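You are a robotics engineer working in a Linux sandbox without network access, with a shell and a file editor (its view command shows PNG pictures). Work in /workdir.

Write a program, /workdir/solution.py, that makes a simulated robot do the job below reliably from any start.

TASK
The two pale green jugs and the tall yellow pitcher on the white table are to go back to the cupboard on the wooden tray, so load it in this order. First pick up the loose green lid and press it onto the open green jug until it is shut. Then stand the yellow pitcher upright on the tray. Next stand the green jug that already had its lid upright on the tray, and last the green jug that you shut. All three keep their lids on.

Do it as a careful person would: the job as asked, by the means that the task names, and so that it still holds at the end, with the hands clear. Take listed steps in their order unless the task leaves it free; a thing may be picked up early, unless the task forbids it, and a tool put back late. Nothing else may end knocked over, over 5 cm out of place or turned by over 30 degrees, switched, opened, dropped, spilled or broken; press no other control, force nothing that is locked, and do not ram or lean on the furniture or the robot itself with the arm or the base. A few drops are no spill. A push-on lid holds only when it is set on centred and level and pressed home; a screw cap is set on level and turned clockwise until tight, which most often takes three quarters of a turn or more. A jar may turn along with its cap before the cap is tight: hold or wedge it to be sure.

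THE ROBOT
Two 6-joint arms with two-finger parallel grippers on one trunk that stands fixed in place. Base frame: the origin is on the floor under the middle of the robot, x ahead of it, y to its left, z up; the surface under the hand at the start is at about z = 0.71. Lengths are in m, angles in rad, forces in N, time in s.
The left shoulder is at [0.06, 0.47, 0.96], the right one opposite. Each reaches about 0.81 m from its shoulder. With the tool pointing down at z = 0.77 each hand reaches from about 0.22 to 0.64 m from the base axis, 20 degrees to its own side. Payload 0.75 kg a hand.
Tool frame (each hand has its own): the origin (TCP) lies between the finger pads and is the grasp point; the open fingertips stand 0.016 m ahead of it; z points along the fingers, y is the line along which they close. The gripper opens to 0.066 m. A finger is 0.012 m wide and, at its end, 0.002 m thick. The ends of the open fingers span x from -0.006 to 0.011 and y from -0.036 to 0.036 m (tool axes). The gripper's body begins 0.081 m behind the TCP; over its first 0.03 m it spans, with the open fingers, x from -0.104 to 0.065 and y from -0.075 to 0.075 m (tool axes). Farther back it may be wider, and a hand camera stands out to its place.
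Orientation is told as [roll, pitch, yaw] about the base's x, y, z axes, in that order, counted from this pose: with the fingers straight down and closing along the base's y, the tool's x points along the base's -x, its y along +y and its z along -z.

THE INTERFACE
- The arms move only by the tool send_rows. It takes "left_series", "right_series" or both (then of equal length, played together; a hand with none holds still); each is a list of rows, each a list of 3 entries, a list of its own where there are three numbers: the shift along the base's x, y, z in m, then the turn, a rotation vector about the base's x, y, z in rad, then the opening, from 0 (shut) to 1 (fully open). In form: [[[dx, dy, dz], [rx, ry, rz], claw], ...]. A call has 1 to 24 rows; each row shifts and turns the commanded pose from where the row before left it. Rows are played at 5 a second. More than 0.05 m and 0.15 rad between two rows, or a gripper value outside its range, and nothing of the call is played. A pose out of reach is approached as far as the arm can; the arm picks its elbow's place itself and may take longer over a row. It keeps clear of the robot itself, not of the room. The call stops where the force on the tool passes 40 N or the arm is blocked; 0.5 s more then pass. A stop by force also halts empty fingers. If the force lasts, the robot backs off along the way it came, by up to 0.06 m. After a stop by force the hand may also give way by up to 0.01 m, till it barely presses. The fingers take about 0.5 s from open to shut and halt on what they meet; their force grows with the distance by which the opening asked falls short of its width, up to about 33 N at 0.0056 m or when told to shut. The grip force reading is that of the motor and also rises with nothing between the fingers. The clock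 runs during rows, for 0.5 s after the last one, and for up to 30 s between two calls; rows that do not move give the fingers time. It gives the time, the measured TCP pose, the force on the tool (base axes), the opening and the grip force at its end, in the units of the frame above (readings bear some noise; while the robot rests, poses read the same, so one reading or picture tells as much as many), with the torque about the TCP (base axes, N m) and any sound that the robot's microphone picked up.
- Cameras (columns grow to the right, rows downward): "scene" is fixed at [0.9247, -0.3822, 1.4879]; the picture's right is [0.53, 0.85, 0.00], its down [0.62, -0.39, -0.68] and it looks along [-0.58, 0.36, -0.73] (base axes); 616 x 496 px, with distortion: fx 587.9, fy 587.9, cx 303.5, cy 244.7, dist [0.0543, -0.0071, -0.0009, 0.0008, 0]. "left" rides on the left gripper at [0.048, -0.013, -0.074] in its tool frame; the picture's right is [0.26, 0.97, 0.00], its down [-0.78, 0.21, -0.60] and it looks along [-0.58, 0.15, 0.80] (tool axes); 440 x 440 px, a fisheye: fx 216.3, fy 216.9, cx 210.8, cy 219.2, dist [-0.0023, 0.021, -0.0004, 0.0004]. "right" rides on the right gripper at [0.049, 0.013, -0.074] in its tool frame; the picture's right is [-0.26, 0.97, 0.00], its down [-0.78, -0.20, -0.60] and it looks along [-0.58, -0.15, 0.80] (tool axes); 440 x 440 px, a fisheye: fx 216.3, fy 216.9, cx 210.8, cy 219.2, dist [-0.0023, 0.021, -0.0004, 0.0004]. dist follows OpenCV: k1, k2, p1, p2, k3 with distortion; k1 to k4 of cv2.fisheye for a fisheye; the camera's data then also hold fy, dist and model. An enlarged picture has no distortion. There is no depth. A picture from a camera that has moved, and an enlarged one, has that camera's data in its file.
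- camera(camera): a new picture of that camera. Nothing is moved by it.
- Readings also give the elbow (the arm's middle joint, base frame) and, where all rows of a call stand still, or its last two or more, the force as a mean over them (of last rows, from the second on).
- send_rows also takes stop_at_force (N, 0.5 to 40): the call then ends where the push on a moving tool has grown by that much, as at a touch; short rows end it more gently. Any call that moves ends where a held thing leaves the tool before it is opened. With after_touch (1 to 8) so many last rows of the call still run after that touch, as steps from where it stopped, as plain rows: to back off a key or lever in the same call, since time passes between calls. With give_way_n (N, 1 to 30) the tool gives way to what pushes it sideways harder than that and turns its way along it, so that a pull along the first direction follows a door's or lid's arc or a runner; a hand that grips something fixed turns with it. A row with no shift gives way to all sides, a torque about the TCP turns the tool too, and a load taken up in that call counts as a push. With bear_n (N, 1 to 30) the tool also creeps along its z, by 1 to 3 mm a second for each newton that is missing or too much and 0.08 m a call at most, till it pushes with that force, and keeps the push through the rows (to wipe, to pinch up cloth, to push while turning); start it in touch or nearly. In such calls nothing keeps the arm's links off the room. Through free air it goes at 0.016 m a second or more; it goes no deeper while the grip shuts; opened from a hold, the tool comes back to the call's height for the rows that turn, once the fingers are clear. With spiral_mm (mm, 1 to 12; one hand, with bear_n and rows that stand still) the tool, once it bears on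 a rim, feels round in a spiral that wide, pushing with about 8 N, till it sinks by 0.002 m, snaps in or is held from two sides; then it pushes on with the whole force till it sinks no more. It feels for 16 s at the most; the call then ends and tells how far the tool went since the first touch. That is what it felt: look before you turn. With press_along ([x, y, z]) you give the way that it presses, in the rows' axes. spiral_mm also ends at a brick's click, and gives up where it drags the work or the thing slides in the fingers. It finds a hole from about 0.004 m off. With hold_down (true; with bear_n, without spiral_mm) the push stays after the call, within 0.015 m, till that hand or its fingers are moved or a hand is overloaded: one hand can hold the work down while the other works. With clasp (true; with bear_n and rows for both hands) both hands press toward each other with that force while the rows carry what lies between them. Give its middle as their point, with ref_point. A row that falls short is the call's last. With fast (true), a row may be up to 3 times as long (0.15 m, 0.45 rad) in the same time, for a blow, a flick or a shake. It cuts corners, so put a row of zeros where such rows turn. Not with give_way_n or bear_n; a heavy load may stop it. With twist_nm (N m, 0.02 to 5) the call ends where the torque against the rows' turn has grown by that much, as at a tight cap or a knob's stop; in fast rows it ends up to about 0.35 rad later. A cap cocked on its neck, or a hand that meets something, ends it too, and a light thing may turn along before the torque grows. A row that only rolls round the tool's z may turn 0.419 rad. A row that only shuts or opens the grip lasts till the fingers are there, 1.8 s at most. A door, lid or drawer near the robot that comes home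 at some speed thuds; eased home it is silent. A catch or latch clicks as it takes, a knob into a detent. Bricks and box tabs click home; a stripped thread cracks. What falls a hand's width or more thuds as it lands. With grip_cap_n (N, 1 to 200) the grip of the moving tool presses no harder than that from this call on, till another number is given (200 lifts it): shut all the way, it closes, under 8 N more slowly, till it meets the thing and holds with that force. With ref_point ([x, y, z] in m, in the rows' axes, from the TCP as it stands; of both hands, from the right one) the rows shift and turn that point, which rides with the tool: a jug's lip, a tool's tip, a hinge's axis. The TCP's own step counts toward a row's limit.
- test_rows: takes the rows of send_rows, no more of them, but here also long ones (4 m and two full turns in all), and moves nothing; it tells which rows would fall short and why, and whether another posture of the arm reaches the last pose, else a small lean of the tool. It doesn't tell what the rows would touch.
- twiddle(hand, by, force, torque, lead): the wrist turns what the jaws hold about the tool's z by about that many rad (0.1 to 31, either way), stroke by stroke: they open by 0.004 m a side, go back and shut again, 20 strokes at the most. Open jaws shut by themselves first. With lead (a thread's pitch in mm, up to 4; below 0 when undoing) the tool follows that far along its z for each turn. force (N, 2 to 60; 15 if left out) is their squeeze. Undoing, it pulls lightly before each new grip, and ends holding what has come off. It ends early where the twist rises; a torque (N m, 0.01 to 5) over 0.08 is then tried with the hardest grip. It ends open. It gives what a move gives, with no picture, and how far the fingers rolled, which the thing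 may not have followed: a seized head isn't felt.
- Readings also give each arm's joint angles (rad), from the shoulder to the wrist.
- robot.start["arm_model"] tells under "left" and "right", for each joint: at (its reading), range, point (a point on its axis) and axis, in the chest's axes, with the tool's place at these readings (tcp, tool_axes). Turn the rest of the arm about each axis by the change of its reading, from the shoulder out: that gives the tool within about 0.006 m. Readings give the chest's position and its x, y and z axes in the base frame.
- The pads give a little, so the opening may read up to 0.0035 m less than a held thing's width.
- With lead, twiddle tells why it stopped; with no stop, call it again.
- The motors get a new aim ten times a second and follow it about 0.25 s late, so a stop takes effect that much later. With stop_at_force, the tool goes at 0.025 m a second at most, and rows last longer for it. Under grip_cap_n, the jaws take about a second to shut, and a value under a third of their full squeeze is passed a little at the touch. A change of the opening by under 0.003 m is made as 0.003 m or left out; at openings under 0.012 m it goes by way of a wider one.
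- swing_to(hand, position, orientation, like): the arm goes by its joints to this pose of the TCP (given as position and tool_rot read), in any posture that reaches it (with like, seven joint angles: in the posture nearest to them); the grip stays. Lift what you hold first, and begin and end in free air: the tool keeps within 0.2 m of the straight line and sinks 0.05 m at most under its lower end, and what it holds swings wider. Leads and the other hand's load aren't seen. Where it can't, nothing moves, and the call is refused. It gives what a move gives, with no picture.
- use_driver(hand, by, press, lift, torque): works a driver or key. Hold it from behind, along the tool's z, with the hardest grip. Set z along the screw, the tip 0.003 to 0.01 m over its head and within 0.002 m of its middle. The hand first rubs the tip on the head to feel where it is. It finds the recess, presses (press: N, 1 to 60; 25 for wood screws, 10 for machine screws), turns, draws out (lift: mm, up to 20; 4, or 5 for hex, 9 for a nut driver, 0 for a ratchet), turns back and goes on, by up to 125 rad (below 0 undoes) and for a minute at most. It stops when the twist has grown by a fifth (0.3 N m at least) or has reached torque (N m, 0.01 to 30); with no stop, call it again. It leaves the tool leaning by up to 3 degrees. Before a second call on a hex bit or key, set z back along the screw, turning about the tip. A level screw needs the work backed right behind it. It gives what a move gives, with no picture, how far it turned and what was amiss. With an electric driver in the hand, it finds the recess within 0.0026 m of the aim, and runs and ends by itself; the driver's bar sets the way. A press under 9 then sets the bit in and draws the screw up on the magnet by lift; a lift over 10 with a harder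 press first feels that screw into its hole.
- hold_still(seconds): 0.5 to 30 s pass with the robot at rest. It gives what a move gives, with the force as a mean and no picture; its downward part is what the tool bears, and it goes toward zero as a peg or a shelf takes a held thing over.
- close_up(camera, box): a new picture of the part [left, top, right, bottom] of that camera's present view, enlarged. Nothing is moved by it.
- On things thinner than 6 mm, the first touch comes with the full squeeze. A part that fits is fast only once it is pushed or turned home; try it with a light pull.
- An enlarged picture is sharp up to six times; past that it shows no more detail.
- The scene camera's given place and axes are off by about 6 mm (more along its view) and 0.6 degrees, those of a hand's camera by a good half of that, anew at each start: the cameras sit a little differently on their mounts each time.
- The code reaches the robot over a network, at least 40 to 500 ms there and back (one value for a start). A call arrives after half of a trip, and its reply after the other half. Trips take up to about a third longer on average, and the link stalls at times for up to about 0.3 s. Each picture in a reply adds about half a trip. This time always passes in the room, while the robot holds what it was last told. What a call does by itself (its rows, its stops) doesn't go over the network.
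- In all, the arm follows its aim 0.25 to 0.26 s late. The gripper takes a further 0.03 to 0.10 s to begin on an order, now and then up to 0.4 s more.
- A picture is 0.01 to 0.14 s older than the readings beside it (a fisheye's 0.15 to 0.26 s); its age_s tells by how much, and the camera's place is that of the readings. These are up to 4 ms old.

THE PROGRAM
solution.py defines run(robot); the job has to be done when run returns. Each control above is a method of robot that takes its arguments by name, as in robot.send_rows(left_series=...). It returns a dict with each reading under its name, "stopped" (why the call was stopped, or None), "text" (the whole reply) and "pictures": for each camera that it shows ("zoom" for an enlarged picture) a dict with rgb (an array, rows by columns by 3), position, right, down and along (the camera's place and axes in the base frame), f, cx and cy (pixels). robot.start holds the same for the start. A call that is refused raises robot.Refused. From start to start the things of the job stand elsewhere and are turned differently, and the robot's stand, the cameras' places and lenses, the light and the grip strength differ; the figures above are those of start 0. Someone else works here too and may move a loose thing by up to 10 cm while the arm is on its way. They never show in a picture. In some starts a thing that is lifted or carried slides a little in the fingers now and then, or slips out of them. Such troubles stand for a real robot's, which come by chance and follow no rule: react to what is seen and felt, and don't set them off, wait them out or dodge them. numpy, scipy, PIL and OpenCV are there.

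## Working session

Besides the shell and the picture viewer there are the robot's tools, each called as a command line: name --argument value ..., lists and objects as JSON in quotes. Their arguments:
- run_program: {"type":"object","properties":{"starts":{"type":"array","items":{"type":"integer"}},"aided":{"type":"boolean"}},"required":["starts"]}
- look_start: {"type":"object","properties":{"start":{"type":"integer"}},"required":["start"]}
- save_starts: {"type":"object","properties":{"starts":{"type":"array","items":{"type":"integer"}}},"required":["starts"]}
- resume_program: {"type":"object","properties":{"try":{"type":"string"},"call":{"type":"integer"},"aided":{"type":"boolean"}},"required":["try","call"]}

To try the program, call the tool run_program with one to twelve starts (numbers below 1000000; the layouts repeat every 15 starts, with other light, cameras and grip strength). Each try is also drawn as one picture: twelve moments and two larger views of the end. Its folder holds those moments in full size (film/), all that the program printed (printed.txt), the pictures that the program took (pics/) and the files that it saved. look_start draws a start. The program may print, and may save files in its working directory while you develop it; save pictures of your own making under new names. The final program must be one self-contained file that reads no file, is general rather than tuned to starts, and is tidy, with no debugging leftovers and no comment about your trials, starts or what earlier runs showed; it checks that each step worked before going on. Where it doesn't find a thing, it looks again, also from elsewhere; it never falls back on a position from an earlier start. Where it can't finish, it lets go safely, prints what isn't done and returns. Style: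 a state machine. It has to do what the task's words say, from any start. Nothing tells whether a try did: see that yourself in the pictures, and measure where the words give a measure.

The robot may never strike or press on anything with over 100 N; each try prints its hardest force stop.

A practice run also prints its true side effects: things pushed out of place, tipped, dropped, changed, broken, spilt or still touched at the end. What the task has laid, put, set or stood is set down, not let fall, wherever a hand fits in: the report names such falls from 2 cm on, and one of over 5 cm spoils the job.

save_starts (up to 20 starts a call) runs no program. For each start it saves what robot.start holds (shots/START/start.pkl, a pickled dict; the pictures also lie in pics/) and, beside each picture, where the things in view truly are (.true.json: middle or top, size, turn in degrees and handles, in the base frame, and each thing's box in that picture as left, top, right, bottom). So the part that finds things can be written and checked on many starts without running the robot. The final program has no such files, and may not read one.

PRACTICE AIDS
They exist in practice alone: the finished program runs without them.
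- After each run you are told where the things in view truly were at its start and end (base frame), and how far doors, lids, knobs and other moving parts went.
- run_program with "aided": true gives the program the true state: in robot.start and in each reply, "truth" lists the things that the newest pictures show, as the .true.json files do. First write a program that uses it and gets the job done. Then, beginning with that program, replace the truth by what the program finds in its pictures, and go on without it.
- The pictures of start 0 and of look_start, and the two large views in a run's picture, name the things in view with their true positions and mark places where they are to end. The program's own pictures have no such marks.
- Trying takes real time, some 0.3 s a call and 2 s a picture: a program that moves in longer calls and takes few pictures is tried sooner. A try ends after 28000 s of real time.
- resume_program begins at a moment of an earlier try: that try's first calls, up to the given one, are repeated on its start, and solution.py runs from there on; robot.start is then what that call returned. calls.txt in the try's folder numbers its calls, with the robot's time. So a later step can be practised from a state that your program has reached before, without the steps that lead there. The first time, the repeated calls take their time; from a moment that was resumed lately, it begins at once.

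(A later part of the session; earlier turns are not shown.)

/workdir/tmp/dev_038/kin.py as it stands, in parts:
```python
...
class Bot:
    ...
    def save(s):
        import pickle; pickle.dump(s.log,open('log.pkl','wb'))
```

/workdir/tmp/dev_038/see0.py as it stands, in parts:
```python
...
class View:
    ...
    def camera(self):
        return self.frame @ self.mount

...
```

```bash
cd /workdir; sed -n 192,325p solution.py; sed -n 1305,1754p solution.py
```

```text
class Link:
    """The line to the robot. It keeps the newest readings and what was heard."""

    def __init__(self, robot):
        self.robot = robot
        self.readings = dict(robot.start)
        self.sounds = ''

    def call(self, control, **arguments):
        try:
            reply = getattr(self.robot, control)(**arguments)
        except self.robot.Refused as refusal:
            raise Setback(f'{control} was refused: {refusal}')
        self.readings.update(reply)
        self.sounds += str(reply.get('heard') or '')
        return reply


class Arm:
    """Drives one arm by its joint readings and makes up for its sag and friction."""

    def __init__(self, link, side):
        self.link, self.side = link, side
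        self.claw = 1.0
        self.offsets = np.zeros(6)
        self.command = self.joints + sag(self.joints)
        self.sense = np.zeros((2, 6))  # the way each joint last went, which friction works against

    def reading(self, name):
        return self.link.readings[f'{self.side}_{name}']

    @property
    def read_pose(self):
        return Pose(self.reading('position'), Rotation.from_euler('xyz', self.reading('tool_rot')).as_matrix() @ DOWN)

    @property
    def joints(self):
        """The true joint angles: those read, refined by the finer pose reading, plus their offsets."""
        q = np.delete(self.reading('joint angles'), 2)
        scale = np.array([1, 1, 1, 0.2, 0.2, 0.2])
        J = jacobian(self.side, q) * scale[:, None]
        miss = self.read_pose.offset_from(forward(self.side, q)) * scale
        return q + np.linalg.solve(J.T @ J + 1e-3 * np.eye(6), J.T @ miss) + self.offsets

    @property
    def bend(self):
        return np.sign(self.joints[4])

    @property
    def opening(self):
        return self.reading('gripper_width')

    @property
    def lag(self):
        """How far the command is ahead of the joints, beyond the usual sag and friction."""
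        q = self.joints
        return self.command - q - sag(q) - np.sum(JOINT_PLAY * self.sense, 0)

    def strain(self, free_lag):
        """How much farther the command lies below the tool than it did in free air."""
        return jacobian(self.side, self.joints)[2] @ (free_lag - self.lag)

    def send(self, rows):
        for first in range(0, len(rows), 24):
            reply = self.link.call('send_rows', **{f'{self.side}_series': rows[first:first + 24]})
            if reply['stopped']:
                self.swing(self.joints)
                stalled = 'force' in reply['stopped'] and self.joints[2] < STRETCHED
                raise (Stall if stalled else Setback)(f'the {self.side} arm was stopped: {reply["stopped"]}')

    def swing(self, q):
        """Goes to the joint angles q by the joints themselves, which also sets the command afresh."""
        self.command, self.sense = q - self.offsets + sag(q), np.zeros((2, 6))
        pose = forward(self.side, self.command)
        self.link.call('swing_to', hand=self.side, position=pose.p.tolist(),
                       orientation=Rotation.from_matrix(pose.R @ DOWN).as_euler('xyz').tolist(),
                       like=np.insert(self.command, 2, 0).tolist())

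    def play(self, commands):
        """Sends joint commands as rows and checks that the arm keeps up with them."""
        for first in range(0, len(commands), 20):
            batch, rows = commands[first:first + 20], []
            poses = forward(self.side, np.vstack([self.command, batch]))
            for step in poses[1:].offset_from(poses[:-1]):
                count = int(max(norm(step[:3]) / 0.049, norm(step[3:]) / 0.149)) + 1
                rows += [[(step[:3] / count).tolist(), (step[3:] / count).tolist(), self.claw]] * count
            self.command = batch[-1]
            self.send(rows)
            if np.abs(self.lag).max() > 0.3:
                self.swing(self.joints)
                raise Setback(f'the {self.side} arm did not follow')

    def follow(self, path, step=0.06, resumes=3):
        """Goes from the present joint angles through those of the path; after a stall it goes on more slowly."""
        q, lag, commands = self.joints, self.lag, []
        waypoints = paced(np.vstack([q, path]), step)
        for waypoint in waypoints:
            self.sense = np.clip(self.sense + (waypoint - q) / [[0.001], [0.015]], -1, 1)
            q = waypoint
            commands.append(q + lag + sag(q) + np.sum(JOINT_PLAY * self.sense, 0))
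        try:
            self.play(np.array(commands))
        except Stall:
            if not resumes:
                raise
            self.follow(waypoints[np.argmin(norm(waypoints - self.joints)):], 0.7 * step, resumes - 1)

    def settle(self, goal, tolerance, tries=10):
        """Creeps on until the tool is within tolerance of where the joint angles goal put it."""
        for _ in range(tries):
            q = self.joints
            miss = forward(self.side, goal).offset_from(forward(self.side, q))
            if max(norm(miss[:3]), 0.15 * norm(miss[3:])) < tolerance:
                break
            self.follow(np.where(np.abs(goal - q) > 0.4 * tolerance * np.array([1, 1, 2, 3, 3, 5]), goal, q))

    def bear_down(self, force):
        """Pushes straight down harder by that many N."""
        self.play([self.command - force * jacobian(self.side, self.joints)[2] / JOINT_STIFFNESS])

    def relax(self, free_lag):
        """Takes back whatever the arm pushes with."""
        self.play(self.command + np.outer([0.5, 1], free_lag - self.lag))

    def grip(self, opening):
        claw = float(np.clip(opening / FULL_OPENING, 0, 1))
        if claw != self.claw:
            self.claw = claw
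            self.send([[[0, 0, 0], [0, 0, 0], claw]] * 2)


# ---------------------------------------------------------------- what the things look like
# A vessel's frame stands under its axis with x toward the handle; the lid's x runs along its rib.

SWEEP = np.array([(0.45, -0.3, 0.9), (0.45, 0.25, 0.9), (0.6, -0.25, 0.9),  # where to look for what is not found
                  (0.6, 0.25, 0.9), (0.45, 0, 0.9), (0.3, -0.2, 0.9)])
SLIDE = [0.004] * 3 + [0.08] * 3  # how far a held thing may shift and turn in the fingers on its way
PATIENCE, SETBACK_COST, RESERVE = 300, 20, 120  # in states run; the reserve is for letting go and leaving


class State(Enum):
    START = 'start'
    SURVEY = 'survey'
    CHOOSE = 'choose'
    STUDY = 'study'
    REACH = 'reach'
    TAKE = 'take'
    LIFT = 'lift'
    BRING = 'bring'
    PASS_ON = 'pass_on'
    INSERT = 'insert'
    PRESS = 'press'
    CARRY = 'carry'
    LOWER = 'lower'
    RELEASE = 'release'
    RECOVER = 'recover'
    REGRIP = 'regrip'
    PUT_BACK = 'put_back'
    LEAVE = 'leave'
    DONE = 'done'


class Job:
    """The state machine. Each state's method does one step, checks it, and returns the next state."""

    def __init__(self, robot):
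        self.link = Link(robot)
        self.arms = {side: Arm(self.link, side) for side in MIRROR}
        self.world = World(self.link, self.arms)
        self.plan = Planner(self.world)
        self.scene = View(robot.start['pictures']['scene'])
        self.arm = self.name = self.grasp = self.origin = self.goal = self.free_lag = self.slots = None
        self.fumbles = 0  # tries to put back or regain the held thing
        self.checked = False

    def run(self):
        state, patience = State.START, PATIENCE
        while state is not State.DONE and patience > -RESERVE:
            if patience < 0 and state in (State.SURVEY, State.CHOOSE, State.REACH, State.BRING, State.CARRY):
                state = State.PUT_BACK if self.held else State.LEAVE
            patience -= 1
            try:
                state = getattr(self, state.value)()
            except Setback as setback:
                print(f'{state.value}: {setback}')
                patience -= SETBACK_COST * (5 if state is State.SURVEY else 1)
                state = state if state is State.START else State.RECOVER
        for name in self.open_steps():
            print('Not done:', STEPS[name])

    # ---- looking

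    def look(self, camera, trusted=()):
        picture = self.link.call('camera', camera=camera)['pictures'][camera]
        return self.world.absorb(View(picture, camera if camera in MIRROR else None), trusted)

    def zoom(self, point, width):
        """Looks at a part of the scene camera's view that is about width metres across."""
        pixels = width * self.scene.focal[0] / norm(point - self.scene.camera.p)
        size = self.scene.size * np.clip(pixels / self.scene.size[1], 0.17, 1)
        corner = np.clip(self.scene.project(point) - size / 2, 0, self.scene.size - size)
        box = [int(v) for v in (*corner, *(corner + size))]
        return self.world.absorb(View(self.link.call('close_up', camera='scene', box=box)['pictures']['zoom']))

    def top(self, name):
        return self.world.pose(name)(TOPS[self.world.things[name].shape] * UP)

    def observe(self, name, width=0.3):
        """Looks over the table, closely at one thing, and with the working hand; tells whether that thing was seen."""
        seen = self.look('scene')
        seen |= self.zoom(self.top(name), width + 2 * self.world.things[name].stray)
        seen |= self.look(self.arm.side, trusted=seen - {name})
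        return name in seen and self.world.things[name].confirmed

    def undisturbed(self, name, tolerance, width=0.3):
        """Observes a thing; tells whether it moved by less than tolerance, and the others by less than twice that."""
        before = {n: self.world.pose(n) for n in self.world.things if n != self.held}
        if not self.observe(name, width):
            raise Setback(f'the {name} is not where it was')
        changes = {n: self.world.pose(n).offset_from(pose) * [1, 1, 1, 0, 0, 0.08] for n, pose in before.items()}
        return all(np.abs(change).max() < tolerance * (1 if n == name else 2) for n, change in changes.items())

    def open_steps(self):
        return [name for name in STEPS if name in self.world.shapes and not self.world.loaded(name)]

    def open_slots(self):
        self.slots = self.slots or self.plan.slots()
        return {name: slot for name, slot in self.slots.items() if name == self.name or not self.world.loaded(name)}

    # ---- moving

    @property
    def tool(self):
        return self.world.tool(self.arm.side)

    @property
    def held(self):
        return next((name for name, thing in self.world.things.items() if thing.carrier), None)

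    @property
    def gripping(self):
        return 0.002 < self.arm.opening < 0.016

    def check_hold(self):
        if not self.gripping:
            raise Setback(f'the {self.name} is not in the fingers')

    def travel(self, goal):
        """Takes the working arm, with what it holds, around all obstacles to the joint angles goal."""
        if not within_limits(goal):
            raise Setback('a pose is out of reach')
        load = self.world.grip(self.held)(skin(self.world.things[self.held].shape)) if self.held else None
        path = self.plan.route(self.arm.side, self.arm.joints, goal, self.arm.opening, load)
        step = 0.07 if self.held else 0.12
        if path[0, 4] * path[1, 4] < 0:  # rows do not take the wrist through straight
            self.arm.follow(path[0], step)
            self.arm.swing(path[1])
            path = path[2:]
        self.arm.follow(path, step)

    def park(self):
        if self.arm:
            self.arm.grip(FULL_OPENING)
            self.travel(PARKED)
            self.arm = None

    def use(self, side):
        """Makes one arm the working one; the other is parked first."""
        if self.arm is not self.arms[side]:
            self.park()
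            self.arm = self.arms[side]
        self.arm.grip(FULL_OPENING)

    def view_from_above(self, name, point, side, variety=0.0):
        goal = self.plan.viewpoint(side, point, variety)
        if goal is not None:
            self.use(side)
            self.travel(goal)
            self.look(side, trusted=self.look('scene') - {name})

    def joints_for(self, tools):
        q = inverse(self.arm.side, tools, self.arm.bend)
        if not within_limits(q).all():
            raise Setback('a pose is out of reach')
        return q

    def glide(self, tool, tolerance=None):
        """Moves the tool along a straight line."""
        path = self.joints_for(self.tool.line_to(tool, 6)[1:])
        self.arm.follow(path, 0.035)
        if tolerance:
            self.arm.settle(path[-1], tolerance)

    def back_off(self):
        """Opens the fingers and draws the hand straight back: off the thing, and on as far as reach and room allow."""
        side, distances = self.arm.side, np.linspace(0, APPROACH, 6)
        self.arm.grip(max(GRIP_OPENING, self.arm.opening + 0.01))
        path = inverse(side, backed_off(self.tool, distances), self.arm.bend)
        gaps = self.plan.gaps(side, np.nan_to_num(path), self.plan.obstacles(side), GRIP_OPENING)
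        fit = within_limits(path) & ((gaps > np.minimum(gaps[0], 0) - 0.01).all(1) | (distances < 0.04))
        path = path[1:][np.cumprod(fit[1:]) > 0]
        if len(path):
            self.arm.follow(path, 0.035)

    def place_for(self, pose):
        """The tool pose that puts the held thing at pose."""
        return pose @ self.world.grip(self.name).inverse()

    def lid_at(self, height, aside=(0, 0)):
        """The tool pose that holds the lid at a height over the open jug's foot."""
        return self.place_for(Pose(self.world.pose('open jug').p + [*aside, height], self.goal.R))

    def descend(self, touch, depth, most_strain):
        """Lowers the tool in small steps to where its load may touch and on by depth, until it no longer follows.

        Returns how far below the touch it got."""
        first_lag = free_lag = self.arm.lag
        for _ in range(50):
            height = self.tool.p[2] - touch.p[2]
            if height > 0.003:
                free_lag = self.arm.lag
            if height + depth < 0.001 or self.arm.strain(free_lag) > most_strain or self.arm.strain(first_lag) > 0.035:
                break
            self.arm.settle(self.joints_for(touch.shifted(max(height - 0.003, -depth) * UP)), 0.0005, 1)
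        return touch.p[2] - self.tool.p[2]

    def choose_grasp(self):
        return self.plan.lid_grasp() if self.name == 'lid' else self.plan.vessel_grasp(self.name, self.open_slots())

    # ---- states

    def start(self):
        """Raises both arms and turns them out of the scene camera's view."""
        for arm in self.arms.values():
            arm.follow([np.r_[arm.joints[0], PARKED[1:]], PARKED], 0.14)
            arm.swing(PARKED)
        return State.SURVEY

    def survey(self):
        """Finds every thing and its turn: with the scene camera, then from above with the hands' cameras."""
        self.park()
        world, things = self.world, self.world.things
        for name in world.unclear():
            world.strike(name)
        for thing in things.values():
            thing.confirmed = False
        self.look('scene')
        for name in list(things):
            self.zoom(self.top(name), 0.55 if name == 'tray' else 0.3)
        for attempt in range(16):
            if not world.unclear():
                return State.CHOOSE
            name = world.unclear()[0]
            if name not in things:
                self.park()
                self.look('scene')
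            point = self.top(name) if name in things else SWEEP[attempt % len(SWEEP)]
            self.zoom(point, 0.3 + things[name].stray if name in things else 0.45)
            if name in world.unclear():
                side = 'left' if point[1] > 0.2 * (-1) ** attempt else 'right'
                self.view_from_above(name, point, side, 0.2 * attempt)
            if name in things and not things[name].confirmed:
                things[name].miss()
            if name in world.unclear():
                world.strike(name)
        raise Setback(f'could not make out the {" and the ".join(world.unclear())}')

    def choose(self):
        """Takes the first step that is not done. With none left, everything is looked over once more."""
        self.grasp = None
        if self.world.unclear():
            return State.SURVEY
        if self.open_steps():
            self.name = self.world.focus = self.open_steps()[0]
            self.checked = False
            return State.STUDY
        if self.checked:
            return State.LEAVE
        self.checked = True
        return State.SURVEY

    def study(self):
        """Looks at the thing from above with the hand that is to take it."""
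        side = self.choose_grasp().side
        for name in ['open jug', 'lid'] if self.name == 'lid' else [self.name]:
            self.view_from_above(name, self.top(name), side)
        return State.REACH

    def reach(self):
        """Brings the hand in front of the thing, checking on the way and there that nothing was moved."""
        if self.world.unclear():
            return State.SURVEY
        grasp = self.grasp = self.choose_grasp()
        self.use(grasp.side)
        for q in self.plan.stations(grasp):
            self.travel(q)
            if not self.undisturbed(self.name, 0.015) or self.world.unclear():
                if any(self.world.strikes[name] > 1 for name in self.world.unclear()):
                    self.plan.failed_grasps.add(grasp)  # the view from this side keeps raising doubts
                return State.REACH
        return State.TAKE

    def take(self):
        """Moves in, with a last look half way, and shuts the fingers."""
        hold = self.world.pose(self.name) @ self.grasp.hold
        self.arm.grip(GRIP_OPENING)
        self.glide(backed_off(hold, APPROACH))
        self.glide(backed_off(hold, 0.04), 0.002)
        if not self.undisturbed(self.name, 0.012) or self.name in self.world.unclear():
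            raise Setback('something was moved')
        hold = self.world.pose(self.name) @ self.grasp.hold
        self.glide(backed_off(hold, 0.02))
        self.glide(hold, 0.002)
        self.free_lag = self.arm.lag
        self.arm.grip(0)
        self.check_hold()
        self.origin, self.fumbles, self.link.sounds = hold @ self.grasp.grip, 0, ''
        self.world.put(self.name, self.grasp.grip, np.array([0.004, 0.002, 0.004, 0.05, 0.08, 0.05]), self.arm.side)
        self.world.set_down.discard(self.name)
        self.world.strikes = dict.fromkeys(NAMES, 0)
        return State.LIFT

    def lift(self):
        """Raises the thing a little and checks that it came along."""
        self.glide(self.tool.shifted((0.06 if self.name == 'lid' else 0.035) * UP))
        self.check_hold()
        if not self.observe(self.name):
            raise Setback(f'the {self.name} did not come up with the hand')
        return State.BRING if self.name == 'lid' else State.CARRY

    def bring(self):
        """Holds the lid beside the jug's mouth, where the hand's camera sees both."""
        side, grip = self.arm.side, self.world.grip('lid')
        yaw, bend, worth = self.plan.lid_turn(side, grip)
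        if not np.isfinite(worth):
            return State.PASS_ON
        self.goal = Pose(self.world.pose('open jug').p, rot_z(yaw))
        over = self.lid_at(0.22)
        q = inverse(side, over.shifted(np.outer([0.07, -0.07, 0], over.R[:, 1])), bend)
        room = self.plan.gap(side, np.nan_to_num(q), self.plan.obstacles(side), 0.01, grip(skin('lid')))
        self.travel(q[np.argmax(np.minimum(room, 0.04) * 20 + comfort(q[:, None]) - [0, 0, 3])])
        self.check_hold()
        self.world.loosen('lid', SLIDE)
        return State.INSERT if self.undisturbed('open jug', 0.015) else State.BRING

    def pass_on(self):
        """This arm does not reach the jug, so it lays the lid down where the other one can take it."""
        place, _ = self.plan.lid_relay(self.arm.side, self.grasp.bend, self.world.grip('lid'))
        if place is None:
            raise Setback('the open jug is out of reach')
        self.origin = place
        return State.PUT_BACK

    def insert(self):
        """Centres the lid over the mouth and lowers it in. If it lands on the rim, it is raised and tried again."""
        self.glide(self.lid_at(0.21))
        for aside in 0.0015 * np.array([(0, 0), (0, 0), (1, 0), (-1, 0), (0, 1), (0, -1)]):
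            for _ in range(3):
                self.glide(self.lid_at(JUG_RIM + 0.012, aside), 0.001)
                if not self.undisturbed('open jug', 0.015, 0.2):
                    self.glide(self.tool.shifted(0.035 * UP))
                    return State.BRING
                if norm((self.tool.p - self.lid_at(0, aside).p)[:2]) < 0.0012:
                    break
            self.check_hold()
            self.free_lag = self.arm.lag
            if self.descend(self.lid_at(JUG_RIM, aside), JUG_RIM - LID_SEAT, 0.012) > 0.014:
                return State.PRESS
            self.arm.relax(self.free_lag)
        raise Setback('the lid does not go into the jug')

    def press(self):
        """Pushes the lid down harder and harder until it is heard to snap home, easing off between tries."""
        for most in (24, 30, 36):
            for _ in range(most // 2):
                if 'snap' not in self.link.sounds:
                    self.arm.bear_down(2)
            self.arm.relax(self.free_lag)
            if 'snap' in self.link.sounds:
                self.plan.ribs['open jug'] = self.world.pose('lid').yaw - self.world.pose('open jug').yaw
                self.world.shut_jug()
                self.name = 'open jug'
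                return State.RELEASE
            self.glide(self.lid_at(LID_SEAT + 0.003))
        raise Setback('the lid does not go home')

    def carry(self):
        """Carries the vessel, low and upright, to a free place over the tray."""
        name, start = self.name, self.world.pose(self.name)
        poses, _ = self.plan.carriage(name, self.arm.side, self.arm.bend, self.world.grip(name),
                                      Pose(start.p, rot_z(start.yaw)), self.open_slots())
        if poses is None:
            raise Setback(f'no way to carry the {name} to the tray')
        self.goal = poses[-1]
        self.glide(self.place_for(poses[1]), 0.004)
        self.arm.follow(self.joints_for(self.place_for(poses[2:-2])), 0.05)
        self.check_hold()
        self.world.loosen(name, SLIDE)
        return State.LOWER

    def lower(self):
        """Checks that the place is still free, and sets the thing down until the surface takes its weight."""
        for height in (0.035, 0.02):
            self.observe(self.name)
            if not self.fumbles and not self.plan.is_free(self.name, self.arm.side, self.goal):
                return State.CARRY
            self.glide(self.place_for(self.goal.shifted(height * UP)))
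        self.check_hold()
        depth = self.descend(self.place_for(self.goal), 0.02, 0.006)
        self.arm.relax(self.free_lag)
        if depth < -0.012 and not self.fumbles:
            raise Setback(f'the {self.name} has met something above the tray')
        self.world.set_down.add(self.name)
        return State.RELEASE

    def release(self):
        """Lets go, backs away, and checks that the thing stands where it was left."""
        if self.held:
            self.world.stand(self.name, standing(0.004, 0.05))
        self.back_off()
        if not self.observe(self.name):
            raise Setback(f'the {self.name} does not stand where it was left')
        return State.CHOOSE

    def recover(self):
        """Gets the hand clear after a setback. What it still holds is put back; what it has lost is sought anew."""
        if self.grasp:
            self.plan.failed_grasps.add(self.grasp)
        if self.held == 'lid' and 'snap' in self.link.sounds:
            return State.PRESS
        if self.held and self.gripping:
            return State.PUT_BACK
        if self.held == 'lid' and not self.fumbles and norm((self.top('lid') - self.top('open jug'))[:2]) < 0.03:
            return State.REGRIP
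        if self.held:
            self.world.stand(self.name, standing(0.01, 0.1))
            self.world.things[self.name].miss()
            self.world.things[self.name].turn_known = False
        if self.arm and self.arm.claw < 1:
            self.back_off()
            self.observe(self.name)
        return State.SURVEY

    def regrip(self):
        """Follows a lid that has slipped into the jug's mouth and takes it again."""
        self.fumbles = 1
        self.arm.grip(GRIP_OPENING)
        self.glide(self.lid_at(JUG_RIM + 0.012), 0.002)
        self.free_lag = self.arm.lag
        self.descend(self.lid_at(JUG_RIM), JUG_RIM - LID_SEAT, 0.008)
        self.arm.relax(self.free_lag)
        self.arm.grip(0)
        self.check_hold()
        self.fumbles = 0
        self.world.loosen('lid', SLIDE)
        return State.LIFT

    def put_back(self):
        """Takes the held thing back to where it was picked up or, failing that, straight down."""
        self.fumbles += 1
        pose = self.world.pose(self.name)
        if self.fumbles > 3:
            return State.RELEASE
        if self.fumbles == 3:
            self.goal = Pose.upright(*pose.p[:2], self.world.floor(*pose.p[:2]), pose.yaw)
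            return State.LOWER
        self.goal = self.origin
        if norm(pose.offset_from(self.goal) * [1, 1, 0, 0, 0, 0.1]) > 0.02:
            clear = TABLE_Z + (0.21 if pose.p[2] > TABLE_Z + 0.12 else 0.08)  # of the jug's rim, or of the tray's
            self.glide(self.tool.shifted(max(clear - pose.p[2], 0) * UP))
            over = self.place_for(self.goal.shifted((TABLE_Z + 0.08 - self.goal.p[2]) * UP))
            if self.name == 'lid':
                self.travel(inverse(self.arm.side, over, self.grasp.bend))
            else:
                self.glide(over)
        return State.LOWER

    def leave(self):
        self.park()
        return State.DONE


def run(robot):
    Job(robot).run()
```

```bash
cd /workdir; python3 - <<'E'
from PIL import Image, ImageDraw
d='runs/040_start142857/pics/'
names=['049_zoom','050_right','060_zoom','061_right','082_zoom','083_right']
W=Image.new('RGB',(1500,1000))
for i,n in enumerate(names):
    im=Image.open(d+n+'.png').convert('RGB').resize((500,500))
    im=im.point(lambda v:min(255,int(255*(v/255)**0.7)))
    ImageDraw.Draw(im).text((5,5),n,fill=(255,255,0))
    W.paste(im,((i//2)*500,(i%2)*500))
W.save('tmp/stop142857.png')
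E
```

```text
(no output)
```

View /workdir/tmp/stop142857.png

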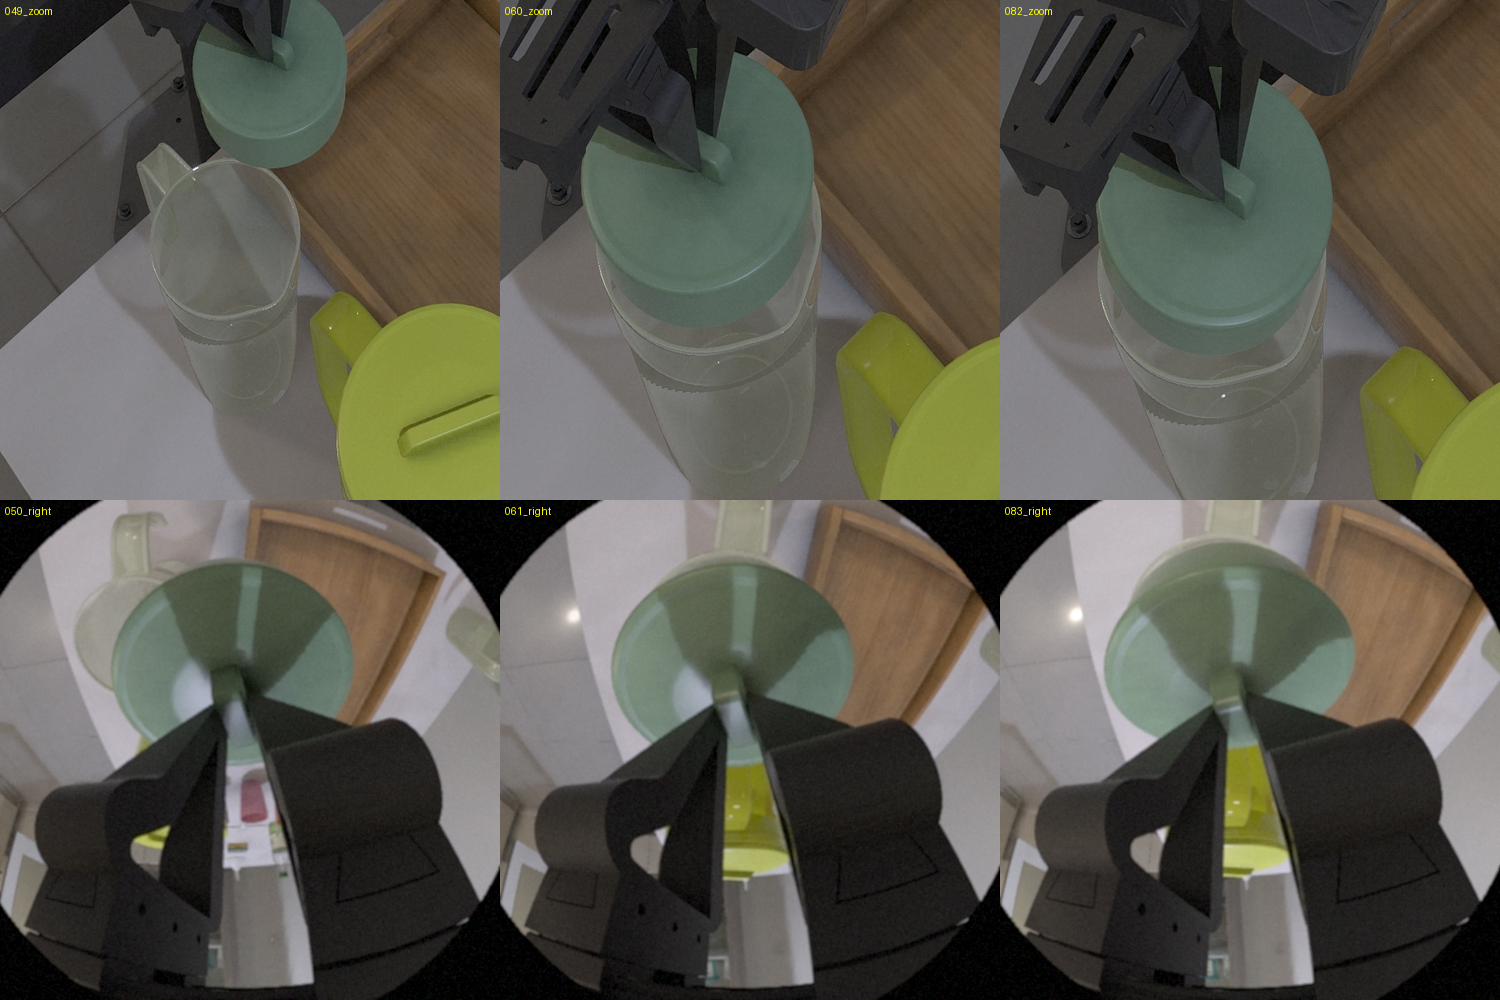

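```bash
cd /workdir; cat > solution.py <<'E'
def run(robot):
    s = robot.start
    for k in s:
        if k.startswith('right') or k in ('stopped', 'time'):
            print(k, s[k])
    r = robot.camera(camera='scene')
    print(r.get('truth'))
    robot.close_up(camera='scene', box=[120, 120, 420, 362])
    robot.close_up(camera='scene', box=[180, 220, 304, 320])
    robot.camera(camera='right')
    r = robot.hold_still(seconds=1)
    print(r['text'])
E
```

```text
(no output)
```

resume_program --try "040_start142857" --call 81 --aided true

```text
start 142857: the program ran to its end; ended at 105 s after 5 calls; force stops 0; side effects: jug/cap is still touched; picture: runs/041_start142857/film.png
truly, at the start (base frame, m): jug middle [0.43, -0.333, 0.797], turned -90.0 degrees; pitcher middle [0.639, -0.323, 0.826], turned -90.0 degrees; tray top [0.54, -0.103, 0.719], turned 0.0 degrees; jug middle [0.414, 0.158, 0.797], turned 8.0 degrees; jug lid middle [0.411, 0.177, 0.882], turned 8.0 degrees; jug lid middle [0.48, -0.103, 0.745], turned -90.0 degrees; pitcher lid middle [0.66, -0.323, 0.938], turned -90.0 degrees; wooden tray middle [0.54, -0.103, 0.741], turned 0.0 degrees
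truly, at the end (base frame, m): jug middle [0.416, -0.329, 0.797], turned -94.0 degrees; pitcher middle [0.639, -0.323, 0.826], turned -90.0 degrees; tray top [0.54, -0.103, 0.719], turned 0.0 degrees; jug middle [0.414, 0.158, 0.797], turned 8.0 degrees; jug lid middle [0.434, -0.328, 0.903], turned -82.0 degrees; pitcher lid middle [0.66, -0.323, 0.938], turned -90.0 degrees; wooden tray middle [0.54, -0.103, 0.741], turned 0.0 degrees
stopped None
time 102.7
right_position [0.4456, -0.3344, 0.9302]
right_tool_rot [0.183, -0.011, 0.134]
right_force [-0.7, -5.5, 36.4]
right_moment [0.22, -0.67, -0.09]
right_gripper_width 0.0093
right_finger_force 32.6
right_joint angles [0.25, 0.22, 0.0, 1.738, 0.197, 1.159, 0.037]
right_elbow [0.1799, -0.4389, 1.2401]
right joints allow a turn about the tool's z of [2.967, -2.967]
[{'name': 'jug', 'centre': [0.416, -0.33, 0.797], 'size': [0.106, 0.155, 0.173], 'yaw': -94.0, 'tilt': 2, 'foot_top_z': [0.708, 0.886], 'handles': [[0.343, -0.324, 0.821]]}, {'name': 'pitcher', 'centre': [0.639, -0.323, 0.826], 'size': [0.138, 0.193, 0.232], 'yaw': -90.0, 'tilt': 0, 'foot_top_z': [0.71, 0.942], 'handles': [[0.55, -0.323, 0.867]]}, {'name': 'tray', 'top': [0.54, -0.103, 0.719], 'size': [0.368, 0.248], 'yaw': 0.0}, {'name': 'jug', 'centre': [0.414, 0.158, 0.797], 'size': [0.106, 0.155, 0.173], 'yaw': 8.0, 'tilt': 0, 'foot_top_z': [0.71, 0.883], 'handles': [[0.424, 0.086, 0.821]]}, {'name': 'jug lid', 'centre': [0.435, -0.328, 0.903], 'size': [0.105, 0.105, 0.052], 'yaw': -82.0, 'tilt': 27, 'foot_top_z': [0.847, 0.959], 'handles': [[0.443, -0.331, 0.92]]}, {'name': 'pitcher lid', 'centre': [0.66, -0.323, 0.938], 'size': [0.138, 0.138, 0.05], 'yaw': -90.0, 'tilt': 0, 'foot_top_z': [0.913, 0.963]}, {'name': 'wooden tray', 'centre': [0.54, -0.103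, 0.741], 'size': [0.4, 0.28, 0.062], 'yaw': 0.0, 'tilt': 0, 'foot_top_z': [0.71, 0.772], 'handles': [[0.345, -0.103, 0.766], [0.734, -0.103, 0.766]]}]
time: 104.8
left_position: [0.2588, 0.532, 1.1565]
left_tool_rot: [0.002, -0.243, 0.3]
left_force: [-0.9, -0.1, 0.0]
left_mean force: [-0.34, -0.03, 0.13]
left_moment: [0.01, 0.01, 0.0]
left_gripper_width: 0.0661
left_finger_force: 0.0
left_joint angles: [-0.3, -0.597, 0.0, 1.796, -0.002, 1.7, 0.0]
left_elbow: [-0.054, 0.435, 1.2421]
right_position: [0.4455, -0.3345, 0.93]
right_tool_rot: [0.183, -0.009, 0.131]
right_force: [-0.1, -5.6, 36.7]
right_mean force: [-0.08, -5.97, 36.14]
right_moment: [0.21, -0.63, -0.12]
right_gripper_width: 0.0093
right_finger_force: 33.1
right_joint angles: [0.25, 0.22, 0.0, 1.738, 0.197, 1.161, 0.04]
right_elbow: [0.1799, -0.4389, 1.2401]
chest position: [-0.0004, 0.0003, 0.9597]
chest axes: [[1.0, 0.0, 0.0004], [0.0, 1.0, -0.0003], [-0.0004, 0.0003, 1.0]]
```

```bash
cd /workdir; cp tmp/final_039.py solution.py; ls -t runs | head -3
```

```text
041_start142857
040_start142857
040_start697921
```

```bash
cd /workdir; ls runs/041_start142857/pics; python3 - <<'E'
from PIL import Image, ImageDraw
import glob
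fs=sorted(glob.glob('runs/041_start142857/pics/*.png'))[-4:]
W=Image.new('RGB',(1400,1130))
for i,f in enumerate(fs):
    im=Image.open(f).convert('RGB').resize((700,565))
    im=im.point(lambda v:min(255,int(255*(v/255)**0.7)))
    ImageDraw.Draw(im).text((5,5),f,fill=(255,255,0))
    W.paste(im,((i%2)*700,(i//2)*565))
W.save('tmp/stop142857b.png')
E
```

```text
099_scene.json
099_scene.png
100_zoom.json
100_zoom.png
101_zoom.json
101_zoom.png
102_right.json
102_right.png
```

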